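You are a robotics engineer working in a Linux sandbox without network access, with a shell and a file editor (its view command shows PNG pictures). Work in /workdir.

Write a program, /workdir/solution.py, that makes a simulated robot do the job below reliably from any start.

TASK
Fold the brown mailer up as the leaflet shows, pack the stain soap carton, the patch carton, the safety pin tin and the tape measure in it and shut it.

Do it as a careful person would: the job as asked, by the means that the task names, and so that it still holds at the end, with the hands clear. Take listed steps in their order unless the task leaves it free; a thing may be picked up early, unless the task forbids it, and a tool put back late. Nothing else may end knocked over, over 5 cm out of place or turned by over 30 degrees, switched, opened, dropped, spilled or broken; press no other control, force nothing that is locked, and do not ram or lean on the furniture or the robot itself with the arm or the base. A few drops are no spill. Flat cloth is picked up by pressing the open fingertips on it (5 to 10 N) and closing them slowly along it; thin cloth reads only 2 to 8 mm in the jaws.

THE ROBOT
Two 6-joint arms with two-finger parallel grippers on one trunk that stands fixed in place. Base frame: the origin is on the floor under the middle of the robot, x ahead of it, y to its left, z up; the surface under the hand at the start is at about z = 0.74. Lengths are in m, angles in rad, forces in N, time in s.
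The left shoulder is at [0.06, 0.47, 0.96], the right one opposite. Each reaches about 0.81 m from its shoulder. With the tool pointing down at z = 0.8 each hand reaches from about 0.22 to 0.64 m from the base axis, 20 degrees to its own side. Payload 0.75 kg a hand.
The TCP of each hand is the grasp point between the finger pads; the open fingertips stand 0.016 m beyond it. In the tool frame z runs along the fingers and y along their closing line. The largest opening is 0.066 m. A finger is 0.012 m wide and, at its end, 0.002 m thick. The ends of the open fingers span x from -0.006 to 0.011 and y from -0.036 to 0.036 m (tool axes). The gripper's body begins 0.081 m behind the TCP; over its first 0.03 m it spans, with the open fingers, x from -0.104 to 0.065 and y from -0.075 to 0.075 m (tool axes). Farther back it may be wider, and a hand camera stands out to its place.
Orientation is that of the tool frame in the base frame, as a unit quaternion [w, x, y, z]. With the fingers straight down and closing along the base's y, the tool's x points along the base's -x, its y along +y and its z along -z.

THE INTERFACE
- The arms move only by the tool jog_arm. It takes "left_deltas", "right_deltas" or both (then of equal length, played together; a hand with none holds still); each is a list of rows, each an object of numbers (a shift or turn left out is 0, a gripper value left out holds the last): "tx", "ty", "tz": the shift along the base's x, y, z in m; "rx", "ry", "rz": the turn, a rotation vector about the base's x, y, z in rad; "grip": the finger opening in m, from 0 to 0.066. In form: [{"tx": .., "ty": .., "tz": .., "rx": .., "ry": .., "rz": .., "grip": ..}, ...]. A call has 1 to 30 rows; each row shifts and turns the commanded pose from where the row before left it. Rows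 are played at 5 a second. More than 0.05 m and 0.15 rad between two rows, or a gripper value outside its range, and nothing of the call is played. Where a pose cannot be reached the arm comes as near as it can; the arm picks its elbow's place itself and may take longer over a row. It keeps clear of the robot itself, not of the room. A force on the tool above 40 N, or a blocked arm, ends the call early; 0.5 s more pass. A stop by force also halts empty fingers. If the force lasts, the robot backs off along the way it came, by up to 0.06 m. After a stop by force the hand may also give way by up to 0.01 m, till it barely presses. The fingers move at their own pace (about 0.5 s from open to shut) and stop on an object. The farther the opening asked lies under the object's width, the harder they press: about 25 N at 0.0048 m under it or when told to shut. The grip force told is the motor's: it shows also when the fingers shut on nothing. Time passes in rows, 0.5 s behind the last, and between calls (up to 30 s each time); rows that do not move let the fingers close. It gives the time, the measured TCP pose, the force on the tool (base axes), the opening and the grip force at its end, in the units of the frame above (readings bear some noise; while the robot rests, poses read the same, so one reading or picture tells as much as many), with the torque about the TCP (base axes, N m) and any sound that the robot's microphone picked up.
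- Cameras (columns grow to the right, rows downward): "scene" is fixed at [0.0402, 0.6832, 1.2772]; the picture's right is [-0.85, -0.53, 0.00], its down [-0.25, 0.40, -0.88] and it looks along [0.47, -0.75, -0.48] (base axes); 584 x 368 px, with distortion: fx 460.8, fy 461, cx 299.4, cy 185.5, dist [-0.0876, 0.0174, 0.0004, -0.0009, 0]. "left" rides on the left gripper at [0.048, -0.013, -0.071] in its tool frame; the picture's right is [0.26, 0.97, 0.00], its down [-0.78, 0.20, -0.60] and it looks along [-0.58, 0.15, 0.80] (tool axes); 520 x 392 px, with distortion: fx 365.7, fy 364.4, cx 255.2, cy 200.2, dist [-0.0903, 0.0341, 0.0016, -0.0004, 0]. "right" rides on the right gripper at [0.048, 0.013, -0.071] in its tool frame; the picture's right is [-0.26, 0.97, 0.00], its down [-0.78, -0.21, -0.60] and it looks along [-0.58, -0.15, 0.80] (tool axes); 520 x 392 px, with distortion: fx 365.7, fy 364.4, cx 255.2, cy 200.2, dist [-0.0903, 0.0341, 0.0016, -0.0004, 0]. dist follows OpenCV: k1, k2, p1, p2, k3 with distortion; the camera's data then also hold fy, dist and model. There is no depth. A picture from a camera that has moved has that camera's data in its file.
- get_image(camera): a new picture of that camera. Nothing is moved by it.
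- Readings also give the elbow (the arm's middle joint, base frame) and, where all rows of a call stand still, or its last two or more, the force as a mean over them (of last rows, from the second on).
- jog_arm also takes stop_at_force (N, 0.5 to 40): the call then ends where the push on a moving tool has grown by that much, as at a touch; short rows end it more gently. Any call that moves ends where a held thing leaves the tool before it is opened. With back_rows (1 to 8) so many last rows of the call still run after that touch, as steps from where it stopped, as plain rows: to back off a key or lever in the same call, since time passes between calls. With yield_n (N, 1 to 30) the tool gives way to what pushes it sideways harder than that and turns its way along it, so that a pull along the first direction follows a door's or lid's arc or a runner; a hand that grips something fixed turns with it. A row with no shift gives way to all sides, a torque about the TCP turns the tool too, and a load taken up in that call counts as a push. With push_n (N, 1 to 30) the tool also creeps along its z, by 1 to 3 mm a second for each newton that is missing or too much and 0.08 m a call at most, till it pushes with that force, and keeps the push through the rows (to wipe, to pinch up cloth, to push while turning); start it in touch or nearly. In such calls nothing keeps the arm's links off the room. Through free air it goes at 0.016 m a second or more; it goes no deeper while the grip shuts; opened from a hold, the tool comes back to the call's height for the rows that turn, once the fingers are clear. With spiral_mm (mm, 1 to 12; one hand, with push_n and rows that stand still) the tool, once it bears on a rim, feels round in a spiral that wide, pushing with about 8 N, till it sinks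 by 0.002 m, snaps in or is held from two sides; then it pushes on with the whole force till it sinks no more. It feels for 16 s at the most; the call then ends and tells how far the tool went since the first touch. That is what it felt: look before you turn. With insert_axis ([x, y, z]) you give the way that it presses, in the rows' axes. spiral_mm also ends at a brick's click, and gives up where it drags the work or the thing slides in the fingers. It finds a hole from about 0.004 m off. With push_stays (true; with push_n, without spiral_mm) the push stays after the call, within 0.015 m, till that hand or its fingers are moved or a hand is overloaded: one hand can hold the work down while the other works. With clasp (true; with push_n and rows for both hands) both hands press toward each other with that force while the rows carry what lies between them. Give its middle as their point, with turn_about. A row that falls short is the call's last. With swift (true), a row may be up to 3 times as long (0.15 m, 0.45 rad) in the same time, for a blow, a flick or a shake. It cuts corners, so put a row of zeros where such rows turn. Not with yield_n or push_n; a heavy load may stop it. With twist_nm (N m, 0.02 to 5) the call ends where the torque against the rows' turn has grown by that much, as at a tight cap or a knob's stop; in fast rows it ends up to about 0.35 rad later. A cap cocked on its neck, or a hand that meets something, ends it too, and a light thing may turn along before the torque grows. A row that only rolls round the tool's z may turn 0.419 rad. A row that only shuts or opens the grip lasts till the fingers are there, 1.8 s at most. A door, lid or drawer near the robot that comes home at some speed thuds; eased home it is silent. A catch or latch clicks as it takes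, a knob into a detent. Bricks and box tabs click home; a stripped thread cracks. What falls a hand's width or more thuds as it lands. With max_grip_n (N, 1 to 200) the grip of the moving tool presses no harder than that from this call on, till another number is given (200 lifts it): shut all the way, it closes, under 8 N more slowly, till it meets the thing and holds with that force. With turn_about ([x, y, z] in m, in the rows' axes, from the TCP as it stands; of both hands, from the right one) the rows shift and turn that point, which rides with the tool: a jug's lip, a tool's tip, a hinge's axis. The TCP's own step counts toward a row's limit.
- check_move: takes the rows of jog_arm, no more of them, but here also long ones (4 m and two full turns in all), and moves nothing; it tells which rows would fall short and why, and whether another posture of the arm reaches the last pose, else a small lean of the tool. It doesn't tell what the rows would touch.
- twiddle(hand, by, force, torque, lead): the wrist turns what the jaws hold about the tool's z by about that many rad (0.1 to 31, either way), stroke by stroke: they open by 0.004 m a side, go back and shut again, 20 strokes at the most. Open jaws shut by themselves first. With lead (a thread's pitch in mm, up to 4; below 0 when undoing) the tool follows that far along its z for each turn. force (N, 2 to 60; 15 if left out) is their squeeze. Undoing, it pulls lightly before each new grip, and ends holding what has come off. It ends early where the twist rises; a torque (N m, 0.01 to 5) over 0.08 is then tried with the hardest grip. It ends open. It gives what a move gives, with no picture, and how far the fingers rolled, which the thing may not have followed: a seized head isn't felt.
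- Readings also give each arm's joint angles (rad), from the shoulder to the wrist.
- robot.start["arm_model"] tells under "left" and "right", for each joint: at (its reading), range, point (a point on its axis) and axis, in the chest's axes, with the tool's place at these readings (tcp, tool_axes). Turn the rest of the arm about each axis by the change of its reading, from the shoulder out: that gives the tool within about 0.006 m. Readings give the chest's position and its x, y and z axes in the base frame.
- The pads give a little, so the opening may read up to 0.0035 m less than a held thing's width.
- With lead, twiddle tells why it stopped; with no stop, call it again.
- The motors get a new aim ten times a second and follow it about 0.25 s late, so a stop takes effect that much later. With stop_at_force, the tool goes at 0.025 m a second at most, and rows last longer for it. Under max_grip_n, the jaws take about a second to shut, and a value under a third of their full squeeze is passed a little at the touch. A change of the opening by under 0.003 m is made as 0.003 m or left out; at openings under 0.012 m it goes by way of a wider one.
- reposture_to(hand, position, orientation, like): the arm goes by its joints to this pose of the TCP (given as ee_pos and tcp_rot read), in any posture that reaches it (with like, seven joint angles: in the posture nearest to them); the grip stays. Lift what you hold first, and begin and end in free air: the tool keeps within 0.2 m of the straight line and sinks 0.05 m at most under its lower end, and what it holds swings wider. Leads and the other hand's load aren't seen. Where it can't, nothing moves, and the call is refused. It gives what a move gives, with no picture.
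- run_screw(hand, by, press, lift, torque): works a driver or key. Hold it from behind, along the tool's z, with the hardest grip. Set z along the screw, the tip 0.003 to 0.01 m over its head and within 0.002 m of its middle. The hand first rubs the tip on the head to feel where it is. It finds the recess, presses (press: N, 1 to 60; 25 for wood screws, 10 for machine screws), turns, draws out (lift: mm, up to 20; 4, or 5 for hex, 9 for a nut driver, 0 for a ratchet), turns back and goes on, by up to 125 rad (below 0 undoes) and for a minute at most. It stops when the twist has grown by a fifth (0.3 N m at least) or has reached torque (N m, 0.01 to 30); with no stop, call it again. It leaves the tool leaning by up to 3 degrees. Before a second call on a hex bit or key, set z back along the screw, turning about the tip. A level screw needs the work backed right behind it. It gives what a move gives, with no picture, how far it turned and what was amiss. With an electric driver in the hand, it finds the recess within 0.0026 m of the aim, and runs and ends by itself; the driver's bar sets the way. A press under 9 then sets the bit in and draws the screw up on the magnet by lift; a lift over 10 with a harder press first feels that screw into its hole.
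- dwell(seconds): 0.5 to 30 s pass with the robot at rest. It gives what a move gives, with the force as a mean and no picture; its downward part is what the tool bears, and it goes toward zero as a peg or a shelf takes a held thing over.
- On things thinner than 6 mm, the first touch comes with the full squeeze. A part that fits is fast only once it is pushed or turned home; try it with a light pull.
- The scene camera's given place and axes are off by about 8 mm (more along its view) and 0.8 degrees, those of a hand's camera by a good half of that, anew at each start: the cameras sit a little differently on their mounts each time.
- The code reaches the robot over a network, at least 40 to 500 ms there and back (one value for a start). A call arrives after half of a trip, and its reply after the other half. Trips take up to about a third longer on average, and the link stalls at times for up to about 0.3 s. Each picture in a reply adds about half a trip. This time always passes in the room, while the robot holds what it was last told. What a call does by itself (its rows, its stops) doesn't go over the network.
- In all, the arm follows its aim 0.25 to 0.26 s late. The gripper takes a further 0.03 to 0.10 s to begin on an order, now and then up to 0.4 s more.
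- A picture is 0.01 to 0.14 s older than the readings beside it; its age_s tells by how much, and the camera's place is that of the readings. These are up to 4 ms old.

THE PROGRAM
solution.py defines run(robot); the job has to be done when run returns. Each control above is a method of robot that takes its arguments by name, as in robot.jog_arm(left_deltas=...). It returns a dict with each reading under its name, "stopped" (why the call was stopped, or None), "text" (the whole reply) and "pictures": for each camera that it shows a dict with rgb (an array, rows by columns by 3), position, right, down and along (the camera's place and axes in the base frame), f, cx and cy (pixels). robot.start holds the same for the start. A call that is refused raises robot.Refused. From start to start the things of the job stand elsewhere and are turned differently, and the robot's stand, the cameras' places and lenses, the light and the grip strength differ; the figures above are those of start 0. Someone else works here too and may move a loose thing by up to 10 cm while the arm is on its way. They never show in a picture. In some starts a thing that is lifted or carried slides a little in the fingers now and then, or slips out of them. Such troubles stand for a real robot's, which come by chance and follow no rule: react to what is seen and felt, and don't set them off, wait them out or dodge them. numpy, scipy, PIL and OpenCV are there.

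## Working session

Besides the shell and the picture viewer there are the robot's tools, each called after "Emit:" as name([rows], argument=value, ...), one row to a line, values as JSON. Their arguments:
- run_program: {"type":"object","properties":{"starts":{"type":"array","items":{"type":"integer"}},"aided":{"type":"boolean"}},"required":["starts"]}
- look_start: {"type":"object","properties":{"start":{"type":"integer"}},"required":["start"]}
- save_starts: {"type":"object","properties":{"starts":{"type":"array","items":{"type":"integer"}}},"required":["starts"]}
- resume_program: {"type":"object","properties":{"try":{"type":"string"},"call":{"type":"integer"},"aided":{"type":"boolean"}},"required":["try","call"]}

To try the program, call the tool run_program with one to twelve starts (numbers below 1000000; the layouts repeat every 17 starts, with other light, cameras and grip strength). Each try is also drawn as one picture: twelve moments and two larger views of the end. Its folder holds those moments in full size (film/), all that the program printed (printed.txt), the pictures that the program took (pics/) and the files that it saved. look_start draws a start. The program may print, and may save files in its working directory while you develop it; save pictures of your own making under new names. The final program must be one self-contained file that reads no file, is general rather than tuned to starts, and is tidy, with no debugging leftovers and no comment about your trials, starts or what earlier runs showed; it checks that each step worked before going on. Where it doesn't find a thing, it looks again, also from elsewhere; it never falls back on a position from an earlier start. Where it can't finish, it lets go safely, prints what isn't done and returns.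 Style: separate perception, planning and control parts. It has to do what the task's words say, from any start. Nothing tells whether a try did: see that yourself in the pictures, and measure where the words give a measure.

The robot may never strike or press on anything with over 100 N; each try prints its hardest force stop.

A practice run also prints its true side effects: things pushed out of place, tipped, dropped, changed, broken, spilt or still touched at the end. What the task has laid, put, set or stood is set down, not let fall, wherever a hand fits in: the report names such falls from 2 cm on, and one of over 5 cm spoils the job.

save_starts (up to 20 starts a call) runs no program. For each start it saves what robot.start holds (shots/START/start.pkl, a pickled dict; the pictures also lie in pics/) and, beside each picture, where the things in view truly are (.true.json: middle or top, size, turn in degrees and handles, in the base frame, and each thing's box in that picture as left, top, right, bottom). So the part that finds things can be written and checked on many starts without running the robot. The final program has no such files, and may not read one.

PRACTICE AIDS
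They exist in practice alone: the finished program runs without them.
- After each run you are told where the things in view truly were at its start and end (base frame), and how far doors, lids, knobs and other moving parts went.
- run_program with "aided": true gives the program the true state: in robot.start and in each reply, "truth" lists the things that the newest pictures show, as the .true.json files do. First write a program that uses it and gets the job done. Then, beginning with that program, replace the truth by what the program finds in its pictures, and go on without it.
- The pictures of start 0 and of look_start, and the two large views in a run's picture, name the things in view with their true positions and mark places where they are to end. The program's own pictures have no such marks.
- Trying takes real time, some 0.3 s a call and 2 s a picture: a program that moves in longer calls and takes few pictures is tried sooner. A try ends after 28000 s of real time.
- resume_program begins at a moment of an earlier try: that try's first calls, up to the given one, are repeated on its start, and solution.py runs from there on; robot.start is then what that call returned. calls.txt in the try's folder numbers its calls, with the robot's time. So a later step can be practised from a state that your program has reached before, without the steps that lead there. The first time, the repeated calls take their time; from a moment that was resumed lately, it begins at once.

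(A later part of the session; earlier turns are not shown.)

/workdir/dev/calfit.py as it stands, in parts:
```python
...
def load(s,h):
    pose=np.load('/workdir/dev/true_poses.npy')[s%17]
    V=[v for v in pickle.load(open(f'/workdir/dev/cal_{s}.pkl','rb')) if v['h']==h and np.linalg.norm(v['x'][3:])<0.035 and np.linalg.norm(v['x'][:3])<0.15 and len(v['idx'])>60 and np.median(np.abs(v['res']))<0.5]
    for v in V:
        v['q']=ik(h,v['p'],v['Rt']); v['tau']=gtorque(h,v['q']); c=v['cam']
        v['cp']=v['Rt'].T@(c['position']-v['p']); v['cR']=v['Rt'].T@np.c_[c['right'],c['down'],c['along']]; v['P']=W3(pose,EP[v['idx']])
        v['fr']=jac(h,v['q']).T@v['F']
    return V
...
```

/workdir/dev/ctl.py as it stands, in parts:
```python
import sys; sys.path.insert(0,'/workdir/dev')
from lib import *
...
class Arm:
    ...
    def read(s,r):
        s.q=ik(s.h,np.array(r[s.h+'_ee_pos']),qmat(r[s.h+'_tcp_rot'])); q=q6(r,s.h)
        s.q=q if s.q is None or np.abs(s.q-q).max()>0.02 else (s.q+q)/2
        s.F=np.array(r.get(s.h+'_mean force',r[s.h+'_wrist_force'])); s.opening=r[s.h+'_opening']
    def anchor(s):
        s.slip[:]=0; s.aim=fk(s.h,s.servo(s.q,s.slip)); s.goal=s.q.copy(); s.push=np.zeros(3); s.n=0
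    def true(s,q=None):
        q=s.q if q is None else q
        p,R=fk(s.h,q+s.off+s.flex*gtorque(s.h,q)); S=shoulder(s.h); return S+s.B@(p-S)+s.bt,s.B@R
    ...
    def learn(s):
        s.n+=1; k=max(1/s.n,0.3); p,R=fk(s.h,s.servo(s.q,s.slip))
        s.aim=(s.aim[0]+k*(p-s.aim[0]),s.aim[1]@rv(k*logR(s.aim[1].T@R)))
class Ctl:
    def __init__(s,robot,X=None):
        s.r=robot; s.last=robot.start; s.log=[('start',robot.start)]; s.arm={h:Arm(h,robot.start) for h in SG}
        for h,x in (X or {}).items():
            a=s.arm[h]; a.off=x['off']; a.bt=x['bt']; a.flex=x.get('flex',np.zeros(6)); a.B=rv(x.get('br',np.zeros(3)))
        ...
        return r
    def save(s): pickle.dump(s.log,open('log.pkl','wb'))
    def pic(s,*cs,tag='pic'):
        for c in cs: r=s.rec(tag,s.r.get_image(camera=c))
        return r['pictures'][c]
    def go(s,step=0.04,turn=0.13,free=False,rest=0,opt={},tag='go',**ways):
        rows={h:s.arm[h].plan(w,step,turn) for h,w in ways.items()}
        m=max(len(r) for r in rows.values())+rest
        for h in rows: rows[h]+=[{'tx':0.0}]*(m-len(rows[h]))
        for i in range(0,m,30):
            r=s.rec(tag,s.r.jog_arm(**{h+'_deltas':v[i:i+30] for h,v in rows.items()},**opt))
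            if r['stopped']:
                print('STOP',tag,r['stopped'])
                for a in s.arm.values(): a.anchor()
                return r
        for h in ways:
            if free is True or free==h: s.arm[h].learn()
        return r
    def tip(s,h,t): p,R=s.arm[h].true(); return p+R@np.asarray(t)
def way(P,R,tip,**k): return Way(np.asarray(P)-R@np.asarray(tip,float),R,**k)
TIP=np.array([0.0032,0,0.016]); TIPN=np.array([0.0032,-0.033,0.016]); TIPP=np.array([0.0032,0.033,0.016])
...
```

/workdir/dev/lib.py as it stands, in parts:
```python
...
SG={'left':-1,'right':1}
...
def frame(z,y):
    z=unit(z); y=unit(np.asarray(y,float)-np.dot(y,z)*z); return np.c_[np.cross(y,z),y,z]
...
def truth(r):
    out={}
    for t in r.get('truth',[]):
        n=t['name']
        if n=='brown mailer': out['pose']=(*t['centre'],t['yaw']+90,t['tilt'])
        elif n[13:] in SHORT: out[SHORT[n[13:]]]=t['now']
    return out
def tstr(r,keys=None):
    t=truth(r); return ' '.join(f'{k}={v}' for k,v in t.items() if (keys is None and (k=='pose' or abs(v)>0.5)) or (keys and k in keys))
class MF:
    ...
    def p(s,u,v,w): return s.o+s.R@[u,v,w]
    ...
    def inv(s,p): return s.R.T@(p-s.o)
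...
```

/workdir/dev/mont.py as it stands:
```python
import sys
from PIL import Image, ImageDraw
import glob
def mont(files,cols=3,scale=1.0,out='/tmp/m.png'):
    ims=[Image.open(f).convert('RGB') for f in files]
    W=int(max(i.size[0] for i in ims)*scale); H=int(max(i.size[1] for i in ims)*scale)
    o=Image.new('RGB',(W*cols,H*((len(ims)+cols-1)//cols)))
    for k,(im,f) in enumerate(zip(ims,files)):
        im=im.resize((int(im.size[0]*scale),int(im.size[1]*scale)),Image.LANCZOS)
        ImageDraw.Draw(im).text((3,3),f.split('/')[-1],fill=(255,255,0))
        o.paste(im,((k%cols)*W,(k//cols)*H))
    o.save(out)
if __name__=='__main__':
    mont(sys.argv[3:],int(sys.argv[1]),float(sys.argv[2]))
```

```bash
cd /workdir; head -12 runs/007_start0/calls.txt | cut -c1-200; python3 - <<'E'
import pickle
l=pickle.load(open('runs/007_start0/log.pkl','rb'))
for i,(t,r) in enumerate(l[:10]): print(i,t,r.get('time'),list(r.get('pictures',{})))
print(l[7][1]['text'][:1500])
E
```

```text
1 3.1 s jog_arm
2 5.3 s jog_arm
3 6.7 s jog_arm
4 7.8 s jog_arm
5 8.0 s get_image
6 8.5 s get_image
7 10.9 s jog_arm
8 12.7 s jog_arm
9 13.9 s jog_arm
10 15.6 s jog_arm
11 17.2 s jog_arm
12 18.9 s jog_arm
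0 start 0.0 ['scene', 'right', 'left']
1 go 3.1 []
2 go 5.3 []
3 go 6.7 []
4 go 7.8 []
5 pic None ['scene']
6 pic None ['right']
7 go 10.9 []
8 go 12.7 []
9 go 13.9 []
time: 10.9
left_ee_pos: [0.3673, -0.092, 0.7621]
left_tcp_rot: [-0.049, 0.12, 0.942, -0.311]
left_wrist_force: [-0.1, 1.2, 5.6]
left_mean force: [-1.13, 1.9, 6.39]
left_moment: [-0.02, 0.03, -0.02]
left_opening: 0.0
left_grasp_force: 19.5
left_joint angles: [0.92, 1.07, 0.0, 0.948, 0.7, 0.841, 0.264]
left_elbow: [0.237, 0.2379, 1.052]
right_ee_pos: [0.2796, -0.3987, 0.77]
right_tcp_rot: [0.042, 0.122, 0.924, 0.359]
right_wrist_force: [-6.9, -5.2, 12.5]
right_mean force: [-5.54, -5.09, 11.79]
right_moment: [-0.29, 0.27, -0.09]
right_opening: 0.0655
right_grasp_force: 0.1
right_joint angles: [-0.307, 0.382, 0.0, 2.663, 1.407, 0.75, -1.417]
right_elbow: [0.2188, -0.521, 1.216]
left joints allow a turn about the tool's z of: [3.316, -2.793]
right joints allow a turn about the tool's z of: [1.92, -1.571]
chest position: [-0.0002, 0.0, 0.9599]
chest axes: [[1.0, 0.0, 0.0003], [0.0, 1.0, 0.0], [-0.0003, 0.0, 1.0]]
```

View /workdir/runs/007_start0/film.png

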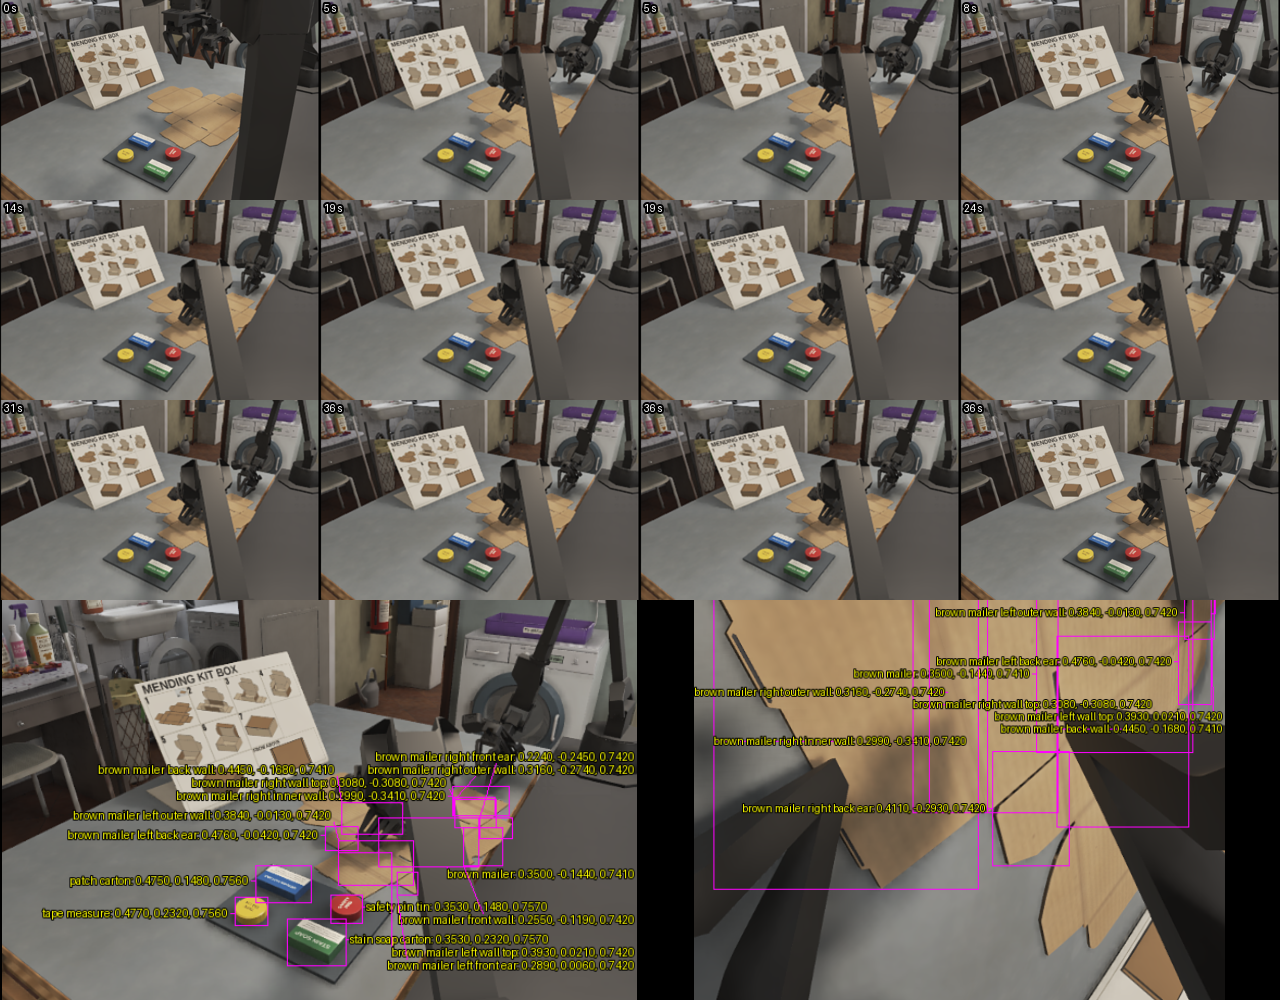

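```bash
cd /workdir; python3 - <<'E'
s=open('dev/ctl.py').read()
s=s.replace("""    def save(s): pickle.dump(s.log,open('log.pkl','wb'))""","""    def mark(s):
        import copy; s.log[-1][1]['state']=copy.deepcopy({h:a.__dict__ for h,a in s.arm.items()})
    def resume(s,run,call):
        import glob; s.log=pickle.load(open(glob.glob(f'/workdir/runs/{run:03d}_*')[0]+'/log.pkl','rb'))[:call+1]
        k=call
        while 'state' not in s.log[k][1]: k-=1
        for h,d in s.log[k][1]['state'].items(): s.arm[h].__dict__.update(d)
        s.last=dict(s.log[k][1]); s.mark()
    def save(s): pickle.dump(s.log,open('log.pkl','wb'))""")
s=s.replace("""                for a in s.arm.values(): a.anchor()
                return r""","""                for a in s.arm.values(): a.anchor()
                s.mark(); return r""")
s=s.replace("""s.arm[h].learn()
        return r""","""s.arm[h].learn()
        s.mark(); return r""")
s=s.replace("s.arm={h:Arm(h,robot.start) for h in SG}","s.arm={h:Arm(h,robot.start if 'left_ee_pos' in robot.start else pickle.load(open('/workdir/shots/0/start.pkl','rb'))) for h in SG}")
open('dev/ctl.py','w').write(s)
E
cat > solution.py <<'E'
import sys; sys.path.insert(0,'/workdir/dev')
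from ctl import *
def run(robot):
    b=Ctl(robot,pickle.load(open('/workdir/dev/X_0.pkl','rb'))); M=MF(0.3462,-0.1509,-0.2422)
    def rep(h,tip,tag=''):
        a=b.arm[h]; p,R=a.true(a.goal)
        print(len(b.log)-1,tag,h[0],'goal',np.round(M.inv(p+R@tip)*1e3,1),'is',np.round(M.inv(b.tip(h,tip))*1e3,1),'F',np.round(M.R.T@a.F,0),tstr(b.last))
    t=35*D; RL=frame(M.d(0,-np.sin(t),-np.cos(t)),M.d(0,1,0))
    t=20*D; RR=frame(M.d(0,np.sin(t),-np.cos(t)),M.d(0,1,1))
    b.go(free=True,right=[way(M.p(0,-0.245,0.15),RR,TIPN,joint=True)],left=[way(M.p(0,0.05,0.15),RL,TIP,grip=0,joint=True)])
    for z in(0.06,0.02,0.01):
        b.go(free=True,step=0.015,right=[way(M.p(0,-0.245,z),RR,TIPN)],left=[way(M.p(0,0.05,z),RL,TIP)])
    b.pic('scene','right')
    b.go(step=0.004,left=[way(M.p(0,0.05,0.003),RL,TIP),way(M.p(0,0.05,0.003),RL,TIP,F=(0,0,-15))],right=[way(M.p(0,-0.245,0.0015),RR,TIPN)],rest=2); rep('left',TIP); rep('right',TIPN)
    for v in np.arange(-0.240,-0.2305,0.003):
        b.go(step=0.004,right=[way(M.p(0,v,0.0015),RR,TIPN)],rest=2); rep('right',TIPN)
    b.pic('right')
    for a in (0,1,2,4,8,12,18):
        v=-0.1033-0.1291*np.cos(a*D); z=0.0015+0.1291*np.sin(a*D)
        b.go(step=0.004,right=[way(M.p(0,v,z),RR,TIPN,F=M.d(0,5,0))],rest=2); rep('right',TIPN)
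    b.pic('right')
    b.save()
E
```

```text
(no output)
```

Emit:
run_program(starts=[0], aided=true)

```text
start 0: the program ran to its end; ended at 29 s after 20 calls; force stops 0; side effects: kit mailer is still touched; picture: runs/008_start0/film.png
truly, at the start (base frame, m): brown mailer middle [0.346, -0.151, 0.741], turned -104.0 degrees; stain soap carton middle [0.353, 0.232, 0.757], turned 0.0 degrees; brown mailer inside top [0.35, -0.152, 0.743], turned -104.0 degrees; patch carton middle [0.475, 0.148, 0.756], turned 0.0 degrees; safety pin tin middle [0.353, 0.148, 0.757], turned -90.0 degrees; tape measure middle [0.477, 0.232, 0.756], turned 0.0 degrees; brown mailer front wall middle [0.251, -0.127, 0.741], turned to 0.0 degrees (shut 90.0, open 0.0); brown mailer left outer wall middle [0.379, -0.02, 0.741], turned to 0.0 degrees (shut 90.0, open 0.0); brown mailer back wall middle [0.441, -0.174, 0.741], turned to -0.0 degrees (shut 90.0, open 0.0); brown mailer left front ear middle [0.283, -0.002, 0.741], turned to -0.0 degrees (shut 90.0, open 0.0); brown mailer left wall top middle [0.387, 0.014, 0.741], turned to 0.0 degrees (shut 90.0, open 0.0); brown mailer left back ear middle [0.471, -0.048, 0.741], turned to 0.0 degrees (shut 90.0, open 0.0); brown mailer left inner wall middle [0.395, 0.047, 0.741], turned to 0.0 degrees (shut 90.0, open 0.0); brown mailer right outer wall middle [0.314, -0.282, 0.741], turned to 0.0 degrees (shut 90.0, open 0.0); brown mailer right back ear middle [0.409, -0.3, 0.741], turned to 0.0 degrees (shut 90.0, open 0.0); brown mailer right wall top middle [0.305, -0.316, 0.741], turned to 0.0 degrees (shut 90.0, open 0.0)
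truly, at the end (base frame, m): brown mailer middle [0.346, -0.151, 0.741], turned -104.0 degrees; stain soap carton middle [0.353, 0.232, 0.757], turned 0.0 degrees; patch carton middle [0.475, 0.148, 0.756], turned 0.0 degrees; safety pin tin middle [0.353, 0.148, 0.757], turned -90.0 degrees; tape measure middle [0.477, 0.232, 0.756], turned 0.0 degrees; brown mailer right inner wall middle [0.297, -0.349, 0.742], turned to 0.0 degrees (shut 90.0, open 0.0); brown mailer right wall top middle [0.306, -0.316, 0.742], turned to 0.0 degrees (shut 90.0, open 0.0); brown mailer left outer wall middle [0.379, -0.02, 0.742], turned to 0.0 degrees (shut 90.0, open 0.0); brown mailer right outer wall middle [0.314, -0.282, 0.742], turned to 0.0 degrees (shut 90.0, open 0.0); brown mailer left wall top middle [0.387, 0.014, 0.742], turned to -0.0 degrees (shut 90.0, open 0.0); brown mailer back wall middle [0.442, -0.174, 0.741], turned to 0.0 degrees (shut 90.0, open 0.0); brown mailer left back ear middle [0.471, -0.048, 0.742], turned to 0.0 degrees (shut 90.0, open 0.0); brown mailer front wall middle [0.251, -0.128, 0.742], turned to 0.0 degrees (shut 90.0, open 0.0); brown mailer left front ear middle [0.283, -0.002, 0.742], turned to 0.0 degrees (shut 90.0, open 0.0); brown mailer right back ear middle [0.409, -0.3, 0.742], turned to 0.0 degrees (shut 90.0, open 0.0); brown mailer right front ear middle [0.221, -0.254, 0.742], turned to 0.0 degrees (shut 90.0, open 0.0)
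truly, parts that move: brown mailer front wall turns from 90 (shut) to 0 (open) degrees: 0 at the start, 0 to 0 on the way, 0 at the end; brown mailer left outer wall turns from 90 (shut) to 0 (open) degrees: 0 at the start, 0 to 0 on the way, 0 at the end; brown mailer back wall turns from 90 (shut) to 0 (open) degrees: -0 at the start, -0 to -0 on the way, 0 at the end; brown mailer left front ear turns from 90 (shut) to 0 (open) degrees: -0 at the start, -0 to -0 on the way, 0 at the end; brown mailer left wall top turns from 90 (shut) to 0 (open) degrees: 0 at the start, 0 to 0 on the way, -0 at the end; brown mailer left back ear turns from 90 (shut) to 0 (open) degrees: 0 at the start, 0 to 0 on the way, 0 at the end; brown mailer left inner wall turns from 90 (shut) to 0 (open) degrees: 0 at the start, 0 to 0 on the way, 0 at the end; brown mailer right outer wall turns from 90 (shut) to 0 (open) degrees: 0 at the start, 0 to 0 on the way, 0 at the end
7  l goal [ 0. 50.  3.] is [-0.6 49.5  1.5] F [ 0.  1. 10.] pose=(0.346, -0.151, 0.741, -14.0, 0)
7  r goal [  -0.  -245.     1.5] is [  -0.5 -245.8    0.3] F [ 1. -0.  1.] pose=(0.346, -0.151, 0.741, -14.0, 0)
8  r goal [  -0.  -240.     1.5] is [  -1.3 -241.3    0.9] F [-2. -1.  1.] pose=(0.346, -0.151, 0.741, -14.0, 0)
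9  r goal [  -0.  -237.     1.5] is [  -1.5 -238.5    0.8] F [-2. -2.  1.] pose=(0.346, -0.151, 0.741, -14.0, 0)
10  r goal [  -0.  -234.     1.5] is [  -1.1 -234.6    1.3] F [-2. -2.  1.] pose=(0.346, -0.151, 0.741, -14.0, 0)
11  r goal [  -0.  -231.     1.5] is [  -1.6 -231.8    1. ] F [-2. -2.  1.] pose=(0.346, -0.151, 0.741, -14.0, 0)
13  r goal [  -0.  -232.4    1.5] is [   2.5 -231.4    1.6] F [-1. -2.  1.] pose=(0.346, -0.151, 0.741, -14.0, 0)
14  r goal [  -0.  -232.4    3.8] is [   0.8 -232.2    3.8] F [ 1.  0. -2.] pose=(0.346, -0.151, 0.741, -14.0, 0)
15  r goal [  -0.  -232.3    6. ] is [   1.4 -232.3    6. ] F [ 1. -0. -3.] pose=(0.346, -0.151, 0.741, -14.0, 0)
16  r goal [  -0.  -232.1   10.5] is [   0.1 -231.5   10.8] F [ 0. -0. -2.] pose=(0.346, -0.151, 0.741, -14.0, 0)
17  r goal [  -0.  -231.1   19.5] is [  -0.3 -229.1   20. ] F [-0. -1. -3.] pose=(0.346, -0.151, 0.741, -14.0, 0)
18  r goal [  -0.  -229.6   28.3] is [   0.8 -227.4   28.6] F [-0. -0. -3.] pose=(0.346, -0.151, 0.741, -14.0, 0)
19  r goal [  -0.  -226.1   41.4] is [   0.1 -223.1   41.6] F [-0. -1. -3.] pose=(0.346, -0.151, 0.741, -14.0, 0)
```

```bash
cd /workdir; ls runs/008_start0/pics; python3 dev/mont.py 2 1.3 runs/008_start0/pics/*right.png
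```

```text
000_left.json
000_left.png
000_right.json
000_right.png
000_scene.json
000_scene.png
006_scene.json
006_scene.png
007_right.json
007_right.png
014_right.json
014_right.png
024_right.json
024_right.png
```

View /tmp/m.png

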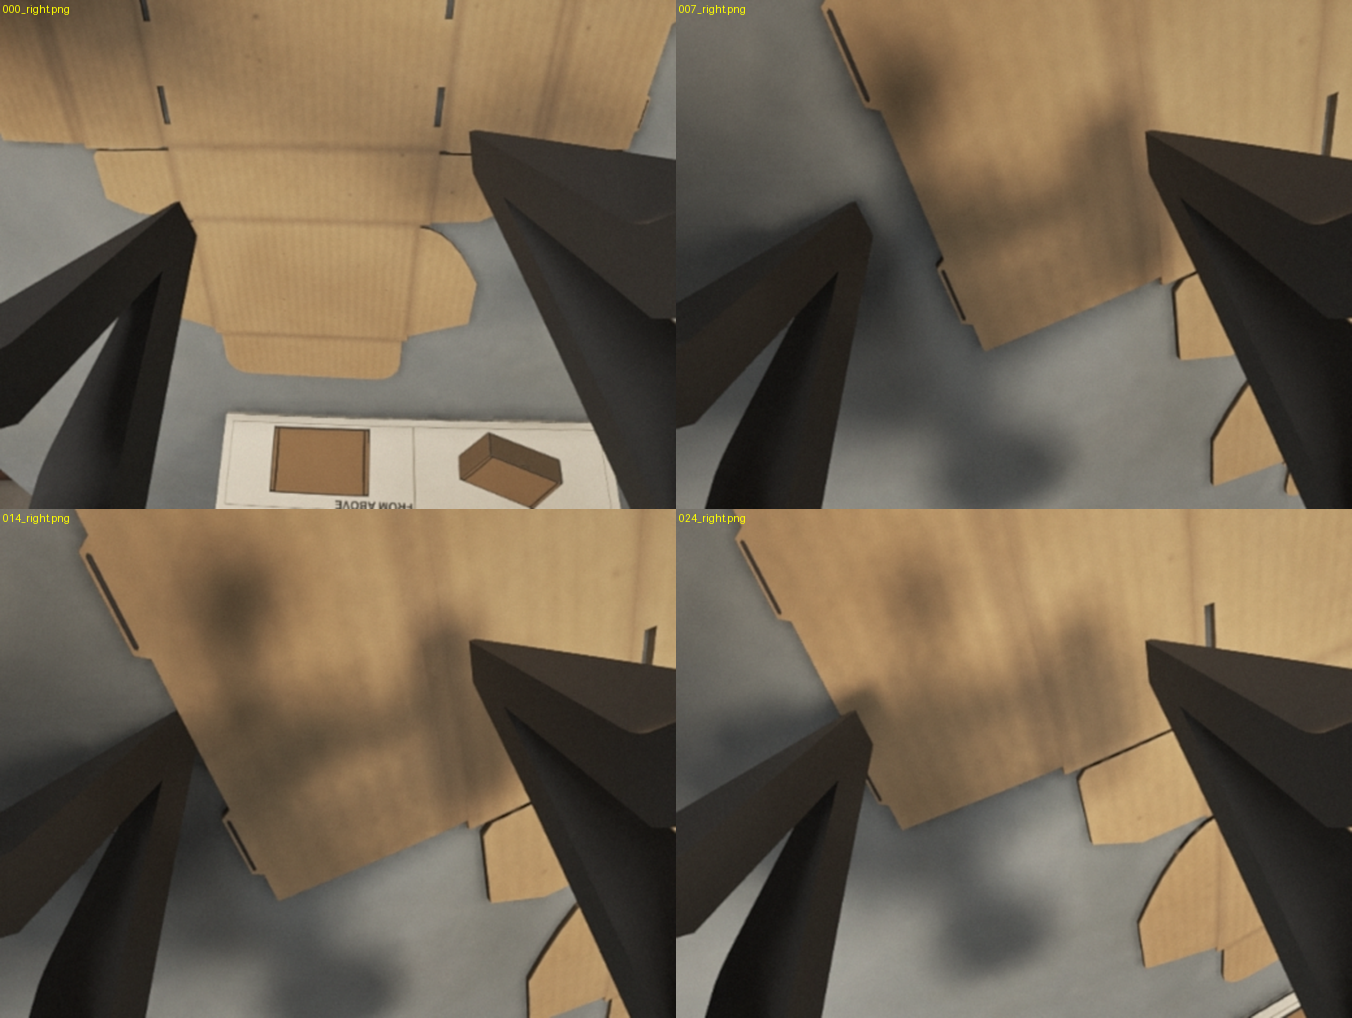

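```bash
cd /workdir; cat > dev/ex.py <<'E'
import sys; sys.path.insert(0,'/workdir/dev')
from ctl import *
class Ex(Ctl):
    def __init__(s,robot,run=None,call=None,pose=(0.3462,-0.1509,-0.2422)):
        Ctl.__init__(s,robot,pickle.load(open('/workdir/dev/X_0.pkl','rb'))); s.M=MF(*pose)
        if run: s.resume(run,call)
    def rep(s,h,tip,tag='',keys=None):
        a=s.arm[h]; p,R=a.true(a.goal); M=s.M; f=lambda v,n=1:' '.join(f'{x:.{n}f}' for x in v)
        print(len(s.log)-1,tag,h[0],'goal',f(M.inv(p+R@tip)*1e3),'is',f(M.inv(s.tip(h,tip))*1e3),'F',f(M.R.T@a.F,0),tstr(s.last,keys))
E
cat > solution.py <<'E'
import sys; sys.path.insert(0,'/workdir/dev')
from ex import *
def run(robot):
    b=Ex(robot,8,11); M=b.M
    t=20*D; RR=frame(M.d(0,np.sin(t),-np.cos(t)),M.d(0,1,1))
    for v in (-0.228,-0.225,-0.222):
        b.go(step=0.004,right=[way(M.p(0,v,0.0015),RR,TIPN)],rest=2); b.rep('right',TIPN)
    b.pic('right')
    for a in (0,1,2,4,8,12,18):
        v=-0.1033-0.120*np.cos(a*D); z=0.0015+0.1291*np.sin(a*D)
        b.go(step=0.004,right=[way(M.p(0,v,z),RR,TIPN,F=M.d(0,5,0))],rest=2); b.rep('right',TIPN)
    b.pic('right')
    b.save()
E
```

```text
(no output)
```

Emit:
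resume_program(try="runs/008_start0", call=11, aided=true)

```text
start 0: the program ran to its end; ended at 33 s after 12 calls; force stops 0; side effects: kit mailer is still touched; kit mailer right inner is still touched; picture: runs/009_start0/film.png
truly, at the start (base frame, m): brown mailer middle [0.346, -0.151, 0.741], turned -104.0 degrees; stain soap carton middle [0.353, 0.232, 0.757], turned 0.0 degrees; brown mailer inside top [0.35, -0.152, 0.743], turned -104.0 degrees; patch carton middle [0.475, 0.148, 0.756], turned 0.0 degrees; safety pin tin middle [0.353, 0.148, 0.757], turned -90.0 degrees; tape measure middle [0.477, 0.232, 0.756], turned 0.0 degrees; brown mailer front wall middle [0.251, -0.127, 0.741], turned to 0.0 degrees (shut 90.0, open 0.0); brown mailer left outer wall middle [0.379, -0.02, 0.741], turned to 0.0 degrees (shut 90.0, open 0.0); brown mailer back wall middle [0.441, -0.174, 0.741], turned to -0.0 degrees (shut 90.0, open 0.0); brown mailer left front ear middle [0.283, -0.002, 0.741], turned to -0.0 degrees (shut 90.0, open 0.0); brown mailer left wall top middle [0.387, 0.014, 0.741], turned to 0.0 degrees (shut 90.0, open 0.0); brown mailer left back ear middle [0.471, -0.048, 0.741], turned to 0.0 degrees (shut 90.0, open 0.0); brown mailer left inner wall middle [0.395, 0.047, 0.741], turned to 0.0 degrees (shut 90.0, open 0.0); brown mailer right outer wall middle [0.314, -0.282, 0.741], turned to 0.0 degrees (shut 90.0, open 0.0); brown mailer right back ear middle [0.409, -0.3, 0.741], turned to 0.0 degrees (shut 90.0, open 0.0); brown mailer right wall top middle [0.305, -0.316, 0.741], turned to 0.0 degrees (shut 90.0, open 0.0)
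truly, at the end (base frame, m): brown mailer middle [0.348, -0.149, 0.741], turned -104.0 degrees; stain soap carton middle [0.353, 0.232, 0.757], turned 0.0 degrees; patch carton middle [0.475, 0.148, 0.756], turned 0.0 degrees; safety pin tin middle [0.353, 0.148, 0.757], turned -90.0 degrees; tape measure middle [0.477, 0.232, 0.756], turned 0.0 degrees; brown mailer right inner wall middle [0.301, -0.342, 0.767], turned to 11.3 degrees (shut 90.0, open 0.0); brown mailer right wall top middle [0.308, -0.313, 0.75], turned to 11.7 degrees (shut 90.0, open 0.0); brown mailer left outer wall middle [0.38, -0.018, 0.742], turned to 0.0 degrees (shut 90.0, open 0.0); brown mailer right outer wall middle [0.316, -0.28, 0.745], turned to 7.1 degrees (shut 90.0, open 0.0); brown mailer left wall top middle [0.389, 0.016, 0.742], turned to -0.0 degrees (shut 90.0, open 0.0); brown mailer back wall middle [0.444, -0.172, 0.742], turned to 0.0 degrees (shut 90.0, open 0.0); brown mailer front wall middle [0.253, -0.125, 0.742], turned to 0.0 degrees (shut 90.0, open 0.0); brown mailer left back ear middle [0.473, -0.046, 0.742], turned to 0.0 degrees (shut 90.0, open 0.0); brown mailer left front ear middle [0.285, 0.0, 0.742], turned to 0.0 degrees (shut 90.0, open 0.0); brown mailer right back ear middle [0.411, -0.298, 0.742], turned to 0.0 degrees (shut 90.0, open 0.0); brown mailer right front ear middle [0.224, -0.252, 0.742], turned to 0.0 degrees (shut 90.0, open 0.0)
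truly, parts that move: brown mailer front wall turns from 90 (shut) to 0 (open) degrees: 0 at the start, 0 to 0 on the way, 0 at the end; brown mailer left outer wall turns from 90 (shut) to 0 (open) degrees: 0 at the start, 0 to 0 on the way, 0 at the end; brown mailer back wall turns from 90 (shut) to 0 (open) degrees: -0 at the start, -0 to -0 on the way, 0 at the end; brown mailer left front ear turns from 90 (shut) to 0 (open) degrees: -0 at the start, -0 to -0 on the way, 0 at the end; brown mailer left wall top turns from 90 (shut) to 0 (open) degrees: 0 at the start, 0 to 0 on the way, -0 at the end; brown mailer left back ear turns from 90 (shut) to 0 (open) degrees: 0 at the start, 0 to 0 on the way, 0 at the end; brown mailer left inner wall turns from 90 (shut) to 0 (open) degrees: 0 at the start, 0 to 0 on the way, 0 at the end; brown mailer right outer wall turns from 90 (shut) to 0 (open) degrees: 0 at the start, 0 to 7.1 on the way, 7.1 at the end
12  r goal -0.0 -228.0 1.5 is -0.9 -231.5 0.7 F -3 -5 1 pose=(0.346, -0.151, 0.741, -14.0, 0)
13  r goal -0.0 -225.0 1.5 is -0.7 -231.0 0.2 F -3 -9 4 pose=(0.346, -0.151, 0.741, -14.0, 0)
14  r goal -0.0 -222.0 1.5 is 0.1 -229.8 -0.1 F -5 -16 16 pose=(0.347, -0.15, 0.741, -14.0, 0)
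16  r goal -0.0 -223.3 1.5 is 0.2 -230.1 -0.1 F -4 -10 10 pose=(0.347, -0.15, 0.741, -14.0, 0)
17  r goal -0.0 -223.3 3.8 is 0.6 -229.6 1.6 F 0 -7 -3 pose=(0.348, -0.149, 0.741, -14.0, 0) ro=0.6
18  r goal -0.0 -223.2 6.0 is 0.6 -229.3 4.4 F 0 -6 -2 pose=(0.348, -0.149, 0.741, -14.0, 0) ro=1.6
19  r goal -0.0 -223.0 10.5 is 0.6 -229.3 8.6 F -0 -7 -2 pose=(0.348, -0.149, 0.741, -14.0, 0) ri=1.6 rt=1.8 ro=2.0
20  r goal -0.0 -222.1 19.5 is 0.6 -227.3 17.6 F -0 -8 -2 pose=(0.348, -0.149, 0.741, -14.0, 0) ri=5.4 rt=5.6 ro=2.4
21  r goal -0.0 -220.7 28.3 is 0.7 -224.7 26.5 F -0 -7 -2 pose=(0.348, -0.149, 0.741, -14.0, 0) ri=9.2 rt=9.4 ro=2.7
22  r goal -0.0 -217.4 41.4 is 0.6 -220.5 40.1 F -0 -6 -1 pose=(0.348, -0.149, 0.741, -14.0, 0) ri=11.2 rt=11.7 ro=7.1
```

```bash
cd /workdir; cat > solution.py <<'E'
import sys; sys.path.insert(0,'/workdir/dev')
from ex import *
def run(robot):
    b=Ex(robot,9,22); M=b.M; M.o+=[0.002,0.002,0]
    t=20*D; RR=frame(M.d(0,np.sin(t),-np.cos(t)),M.d(0,1,1))
    for a in (26,34):
        v=-0.1033-0.118*np.cos(a*D); z=0.0015+0.125*np.sin(a*D)
        b.go(step=0.004,right=[way(M.p(0,v,z),RR,TIPN,F=M.d(0,5,0))],rest=2); b.rep('right',TIPN)
    b.pic('right')
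    b.go(step=0.004,right=[way(M.p(0,v-0.012,z),RR,TIPN)],rest=2); b.rep('right',TIPN)
    b.go(step=0.01,right=[way(M.p(0,-0.245,z+0.01),RR,TIPN)],rest=2); b.rep('right',TIPN)
    b.pic('right')
    b.go(step=0.01,right=[way(M.p(0,-0.245,z+0.01),RR,TIPN)],rest=20); b.rep('right',TIPN)
    b.save()
E
```

```text
(no output)
```

Emit:
resume_program(try="runs/009_start0", call=22, aided=true)

```text
start 0: the program ran to its end; ended at 47 s after 7 calls; force stops 0; side effects: kit mailer is still touched; picture: runs/010_start0/film.png
truly, at the start (base frame, m): brown mailer middle [0.346, -0.151, 0.741], turned -104.0 degrees; stain soap carton middle [0.353, 0.232, 0.757], turned 0.0 degrees; brown mailer inside top [0.35, -0.152, 0.743], turned -104.0 degrees; patch carton middle [0.475, 0.148, 0.756], turned 0.0 degrees; safety pin tin middle [0.353, 0.148, 0.757], turned -90.0 degrees; tape measure middle [0.477, 0.232, 0.756], turned 0.0 degrees; brown mailer front wall middle [0.251, -0.127, 0.741], turned to 0.0 degrees (shut 90.0, open 0.0); brown mailer left outer wall middle [0.379, -0.02, 0.741], turned to 0.0 degrees (shut 90.0, open 0.0); brown mailer back wall middle [0.441, -0.174, 0.741], turned to -0.0 degrees (shut 90.0, open 0.0); brown mailer left front ear middle [0.283, -0.002, 0.741], turned to -0.0 degrees (shut 90.0, open 0.0); brown mailer left wall top middle [0.387, 0.014, 0.741], turned to 0.0 degrees (shut 90.0, open 0.0); brown mailer left back ear middle [0.471, -0.048, 0.741], turned to 0.0 degrees (shut 90.0, open 0.0); brown mailer left inner wall middle [0.395, 0.047, 0.741], turned to 0.0 degrees (shut 90.0, open 0.0); brown mailer right outer wall middle [0.314, -0.282, 0.741], turned to 0.0 degrees (shut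 90.0, open 0.0); brown mailer right back ear middle [0.409, -0.3, 0.741], turned to 0.0 degrees (shut 90.0, open 0.0); brown mailer right wall top middle [0.305, -0.316, 0.741], turned to 0.0 degrees (shut 90.0, open 0.0)
truly, at the end (base frame, m): brown mailer middle [0.349, -0.148, 0.741], turned -104.0 degrees; stain soap carton middle [0.353, 0.232, 0.757], turned 0.0 degrees; brown mailer inside top [0.353, -0.149, 0.743], turned -104.0 degrees; patch carton middle [0.475, 0.148, 0.756], turned 0.0 degrees; safety pin tin middle [0.353, 0.148, 0.757], turned -90.0 degrees; tape measure middle [0.477, 0.232, 0.756], turned 0.0 degrees; brown mailer left outer wall middle [0.381, -0.016, 0.742], turned to 0.0 degrees (shut 90.0, open 0.0); brown mailer right inner wall middle [0.302, -0.346, 0.744], turned to -1.6 degrees (shut 90.0, open 0.0); brown mailer back wall middle [0.445, -0.171, 0.742], turned to 0.0 degrees (shut 90.0, open 0.0); brown mailer left wall top middle [0.389, 0.018, 0.742], turned to -0.0 degrees (shut 90.0, open 0.0); brown mailer front wall middle [0.254, -0.125, 0.742], turned to 0.0 degrees (shut 90.0, open 0.0); brown mailer right wall top middle [0.31, -0.313, 0.742], turned to 5.2 degrees (shut 90.0, open 0.0); brown mailer left back ear middle [0.474, -0.044, 0.742], turned to 0.0 degrees (shut 90.0, open 0.0); brown mailer left front ear middle [0.286, 0.001, 0.742], turned to 0.0 degrees (shut 90.0, open 0.0); brown mailer right outer wall middle [0.318, -0.279, 0.742], turned to 0.1 degrees (shut 90.0, open 0.0); brown mailer left inner wall middle [0.397, 0.051, 0.742], turned to -0.0 degrees (shut 90.0, open 0.0)
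truly, parts that move: brown mailer front wall turns from 90 (shut) to 0 (open) degrees: 0 at the start, 0 to 0 on the way, 0 at the end; brown mailer left outer wall turns from 90 (shut) to 0 (open) degrees: 0 at the start, 0 to 0 on the way, 0 at the end; brown mailer back wall turns from 90 (shut) to 0 (open) degrees: -0 at the start, -0 to -0 on the way, 0 at the end; brown mailer left front ear turns from 90 (shut) to 0 (open) degrees: -0 at the start, -0 to -0 on the way, 0 at the end; brown mailer left wall top turns from 90 (shut) to 0 (open) degrees: 0 at the start, 0 to 0 on the way, -0 at the end; brown mailer left back ear turns from 90 (shut) to 0 (open) degrees: 0 at the start, 0 to 0 on the way, 0 at the end; brown mailer left inner wall turns from 90 (shut) to 0 (open) degrees: 0 at the start, 0 to 0 on the way, -0 at the end; brown mailer right outer wall turns from 90 (shut) to 0 (open) degrees: 0 at the start, 0 to 8 on the way, 0.1 at the end
23  r goal -0.0 -209.4 56.3 is -0.0 -211.0 55.8 F -1 -4 -2 pose=(0.349, -0.148, 0.741, -14.0, 0) ri=13.9 rt=22.5 ro=8.0
24  r goal -0.0 -201.1 71.4 is 0.4 -199.0 71.6 F -0 -1 -3 pose=(0.349, -0.148, 0.741, -14.0, 0) rt=5.2 ri=-1.6
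26  r goal -0.0 -213.1 71.4 is 0.2 -212.8 71.4 F 2 2 -2 pose=(0.349, -0.148, 0.741, -14.0, 0) ri=-1.6 rt=5.2
27  r goal -0.0 -245.0 81.4 is -0.4 -244.5 80.7 F 2 2 -2 pose=(0.349, -0.148, 0.741, -14.0, 0) ri=-1.6 rt=5.2
29  r goal -0.0 -245.0 81.4 is -0.8 -245.2 80.6 F 2 1 -2 pose=(0.349, -0.148, 0.741, -14.0, 0) ri=-1.6 rt=5.2
```

```bash
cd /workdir
cat > solution.py <<'E'
import sys; sys.path.insert(0,'/workdir/dev')
from ex import *
def run(robot):
    b=Ex(robot,8,7); M=b.M
    t=20*D; RR=frame(M.d(0,np.sin(t),-np.cos(t)),M.d(0,1,1))
    def P(a,r,u=0.091): return M.p(u,-0.1-r*np.cos(a*D),0.0015+r*np.sin(a*D))
    b.go(free='right',step=0.02,right=[way(M.p(0,-0.245,0.02),RR,TIPN),way(M.p(0.091,-0.175,0.02),RR,TIPN),way(M.p(0.091,-0.175,0.008),RR,TIPN)])
    b.pic('right')
    b.go(step=0.004,right=[way(P(0,0.072),RR,TIPN),way(P(0,0.058),RR,TIPN)],rest=2); b.rep('right',TIPN)
    for a0,a1 in((0,10),(10,25),(25,45)):
        b.go(step=0.004,right=[way(P(a,0.057),RR,TIPN,F=M.d(0,4*np.cos(a*D),-4*np.sin(a*D))) for a in np.linspace(a0,a1,4)],rest=2); b.rep('right',TIPN)
    b.go(step=0.01,right=[way(P(45,0.08),RR,TIPN)],rest=2); b.rep('right',TIPN)
    for top in(70,90,110,130,150):
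        b.go(step=0.02,right=[way(P(a,0.08),RR,TIPN) for a in (top-30,top/2,top/4,5)]+[way(P(8,0.05),RR,TIPN)])
        b.go(step=0.01,right=[way(P(a,0.05),RR,TIPN) for a in np.linspace(8,top-5,8)],rest=2); b.rep('right',TIPN)
        b.go(step=0.02,right=[way(P(top-5,0.05)+[0,0,0.03],RR,TIPN),way(P(top-30,0.085),RR,TIPN)],rest=2); b.rep('right',TIPN)
    b.go(right=[way(P(top-30,0.085),RR,TIPN)],rest=29); b.rep('right',TIPN)
    b.pic('right')
    b.save()
E
```

```text
(no output)
```

Emit:
resume_program(try="runs/008_start0", call=7, aided=true)

```text
start 0: the program ran to its end; ended at 75 s after 24 calls; force stops 0; side effects: kit mailer is still touched; picture: runs/011_start0/film.png
truly, at the start (base frame, m): brown mailer middle [0.346, -0.151, 0.741], turned -104.0 degrees; stain soap carton middle [0.353, 0.232, 0.757], turned 0.0 degrees; brown mailer inside top [0.35, -0.152, 0.743], turned -104.0 degrees; patch carton middle [0.475, 0.148, 0.756], turned 0.0 degrees; safety pin tin middle [0.353, 0.148, 0.757], turned -90.0 degrees; tape measure middle [0.477, 0.232, 0.756], turned 0.0 degrees; brown mailer front wall middle [0.251, -0.127, 0.741], turned to 0.0 degrees (shut 90.0, open 0.0); brown mailer left outer wall middle [0.379, -0.02, 0.741], turned to 0.0 degrees (shut 90.0, open 0.0); brown mailer back wall middle [0.441, -0.174, 0.741], turned to -0.0 degrees (shut 90.0, open 0.0); brown mailer left front ear middle [0.283, -0.002, 0.741], turned to -0.0 degrees (shut 90.0, open 0.0); brown mailer left wall top middle [0.387, 0.014, 0.741], turned to 0.0 degrees (shut 90.0, open 0.0); brown mailer left back ear middle [0.471, -0.048, 0.741], turned to 0.0 degrees (shut 90.0, open 0.0); brown mailer left inner wall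 middle [0.395, 0.047, 0.741], turned to 0.0 degrees (shut 90.0, open 0.0); brown mailer right outer wall middle [0.314, -0.282, 0.741], turned to 0.0 degrees (shut 90.0, open 0.0); brown mailer right back ear middle [0.409, -0.3, 0.741], turned to 0.0 degrees (shut 90.0, open 0.0); brown mailer right wall top middle [0.305, -0.316, 0.741], turned to 0.0 degrees (shut 90.0, open 0.0)
truly, at the end (base frame, m): brown mailer middle [0.347, -0.151, 0.741], turned -104.0 degrees; stain soap carton middle [0.353, 0.232, 0.757], turned 0.0 degrees; patch carton middle [0.475, 0.148, 0.756], turned 0.0 degrees; safety pin tin middle [0.353, 0.148, 0.757], turned -90.0 degrees; tape measure middle [0.477, 0.232, 0.756], turned 0.0 degrees; brown mailer left outer wall middle [0.379, -0.019, 0.742], turned to 0.0 degrees (shut 90.0, open 0.0); brown mailer back wall middle [0.442, -0.174, 0.741], turned to -0.0 degrees (shut 90.0, open 0.0); brown mailer left wall top middle [0.387, 0.014, 0.742], turned to -0.0 degrees (shut 90.0, open 0.0); brown mailer left back ear middle [0.471, -0.047, 0.742], turned to 0.0 degrees (shut 90.0, open 0.0); brown mailer front wall middle [0.252, -0.128, 0.742], turned to 0.0 degrees (shut 90.0, open 0.0); brown mailer left front ear middle [0.283, -0.002, 0.742], turned to 0.0 degrees (shut 90.0, open 0.0); brown mailer right back ear middle [0.41, -0.3, 0.742], turned to 1.0 degrees (shut 90.0, open 0.0); brown mailer left inner wall middle [0.395, 0.048, 0.742], turned to -0.0 degrees (shut 90.0, open 0.0); brown mailer lid middle [0.536, -0.196, 0.741], turned to 0.0 degrees (shut 90.0, open 0.0); brown mailer right lid wing middle [0.51, -0.309, 0.742], turned to 0.0 degrees (shut 90.0, open 0.0); brown mailer right outer wall middle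 [0.315, -0.282, 0.742], turned to 0.0 degrees (shut 90.0, open 0.0)
truly, parts that move: brown mailer front wall turns from 90 (shut) to 0 (open) degrees: 0 at the start, 0 to 0 on the way, 0 at the end; brown mailer left outer wall turns from 90 (shut) to 0 (open) degrees: 0 at the start, 0 to 0 on the way, 0 at the end; brown mailer back wall turns from 90 (shut) to 0 (open) degrees: -0 at the start, -0 to -0 on the way, -0 at the end; brown mailer left front ear turns from 90 (shut) to 0 (open) degrees: -0 at the start, -0 to -0 on the way, 0 at the end; brown mailer left wall top turns from 90 (shut) to 0 (open) degrees: 0 at the start, 0 to 0 on the way, -0 at the end; brown mailer left back ear turns from 90 (shut) to 0 (open) degrees: 0 at the start, 0 to 0 on the way, 0 at the end; brown mailer left inner wall turns from 90 (shut) to 0 (open) degrees: 0 at the start, 0 to 0 on the way, -0 at the end; brown mailer right outer wall turns from 90 (shut) to 0 (open) degrees: 0 at the start, 0 to 0 on the way, 0 at the end
10  r goal 91.0 -158.0 1.5 is 91.9 -169.5 0.9 F -9 -13 14 pose=(0.346, -0.151, 0.741, -14.0, 0)
11  r goal 91.0 -156.1 11.4 is 91.4 -153.2 10.3 F -1 -0 -3 pose=(0.347, -0.151, 0.741, -14.0, 0) rbe=1.0
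12  r goal 91.0 -151.7 25.6 is 91.0 -150.3 24.0 F -1 -1 -3 pose=(0.347, -0.151, 0.741, -14.0, 0) rbe=1.0
13  r goal 91.0 -140.3 41.8 is 89.7 -139.1 39.3 F -0 -0 -3 pose=(0.347, -0.151, 0.741, -14.0, 0) rbe=1.0
14  r goal 91.0 -156.6 58.1 is 91.9 -154.7 56.3 F 3 3 -2 pose=(0.347, -0.151, 0.741, -14.0, 0) rbe=1.0
16  r goal 91.0 -121.1 46.8 is 90.1 -120.2 44.6 F -0 -0 -3 pose=(0.347, -0.151, 0.741, -14.0, 0) rbe=1.0
17  r goal 91.0 -165.1 56.1 is 92.8 -163.3 56.0 F 4 2 -1 pose=(0.347, -0.151, 0.741, -14.0, 0) rbe=1.0
19  r goal 91.0 -104.4 51.3 is 90.9 -103.2 50.6 F -3 -2 1 pose=(0.347, -0.151, 0.741, -14.0, 0) rbe=1.0
20  r goal 91.0 -142.5 75.1 is 93.4 -139.8 73.5 F 3 2 -1 pose=(0.347, -0.151, 0.741, -14.0, 0) rbe=1.0
22  r goal 91.0 -87.1 49.8 is 90.6 -86.4 49.1 F -2 -3 1 pose=(0.347, -0.151, 0.741, -14.0, 0) rbe=1.0
23  r goal 91.0 -114.8 85.2 is 93.1 -113.8 84.0 F 3 3 -1 pose=(0.347, -0.151, 0.741, -14.0, 0) rbe=1.0
25  r goal 91.0 -71.3 42.5 is 90.8 -70.7 40.5 F -2 -3 1 pose=(0.347, -0.151, 0.741, -14.0, 0) rbe=1.0
26  r goal 91.0 -85.2 85.2 is 92.4 -84.1 83.0 F 3 3 -2 pose=(0.347, -0.151, 0.741, -14.0, 0) rbe=1.0
28  r goal 91.0 -59.0 30.2 is 89.8 -58.6 29.1 F -3 -3 1 pose=(0.347, -0.151, 0.741, -14.0, 0) rbe=1.0
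29  r goal 91.0 -57.5 75.1 is 90.1 -56.7 73.7 F 0 -1 -2 pose=(0.347, -0.151, 0.741, -14.0, 0) rbe=1.0
30  r goal 91.0 -57.5 75.1 is 90.7 -55.2 75.5 F 0 -0 -2 pose=(0.347, -0.151, 0.741, -14.0, 0) rbe=1.0
```

```bash
cd /workdir; cat > solution.py <<'E'
import sys; sys.path.insert(0,'/workdir/dev')
from ex import *
def run(robot):
    b=Ex(robot,8,7); M=b.M
    t=8*D; RR=frame(M.d(0,np.sin(t),-np.cos(t)),M.d(0,1,1))
    def P(a,r,u=0.091): return M.p(u,-0.1-r*np.cos(a*D),0.0005+r*np.sin(a*D))
    b.go(free='right',step=0.02,right=[way(M.p(0,-0.245,0.02),RR,TIPN),way(M.p(0.091,-0.165,0.02),RR,TIPN),way(M.p(0.091,-0.165,0.008),RR,TIPN)])
    b.pic('right')
    b.go(step=0.004,right=[way(P(0,0.065),RR,TIPN,F=(0,0,-4))],rest=2); b.rep('right',TIPN)
    b.go(step=0.004,right=[way(P(0,0.059),RR,TIPN,F=M.d(0,4,-4))],rest=2); b.rep('right',TIPN)
    b.go(step=0.004,right=[way(P(0,0.059),RR,TIPN,F=M.d(0,4,f)) for f in(-3,-2,-1,0)],rest=2); b.rep('right',TIPN)
    b.go(step=0.0007,right=[way(P(4,0.059),RR,TIPN,F=M.d(0,4,0))],rest=2); b.rep('right',TIPN)
    for a0,a1 in((4,10),(10,25),(25,45),(45,60)):
        b.go(step=0.004,right=[way(P(a,0.058),RR,TIPN,F=M.d(0,4*np.cos(a*D),-4*np.sin(a*D))) for a in np.linspace(a0,a1,4)],rest=2); b.rep('right',TIPN)
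    b.go(step=0.01,right=[way(P(60,0.08),RR,TIPN)],rest=2); b.rep('right',TIPN)
    t=30*D; RR=frame(M.d(0,np.sin(t),-np.cos(t)),M.d(0,1,1))
    for top in(70,90,110,130,150):
        if truth(b.last)['rbe']<8: break
        b.go(step=0.02,right=[way(P(a,0.08),RR,TIPN) for a in (top-30,top/2,top/4,4)]+[way(P(6,0.05),RR,TIPN)])
        b.go(step=0.01,right=[way(P(a,0.05),RR,TIPN) for a in np.linspace(6,top-5,8)],rest=2); b.rep('right',TIPN)
        b.go(step=0.02,right=[way(P(top-5,0.05)+[0,0,0.03],RR,TIPN),way(P(top-30,0.085),RR,TIPN)],rest=2); b.rep('right',TIPN)
    b.go(right=[way(P(top-30,0.085),RR,TIPN)],rest=29); b.rep('right',TIPN)
    b.pic('right')
    b.save()
E
```

```text
(no output)
```

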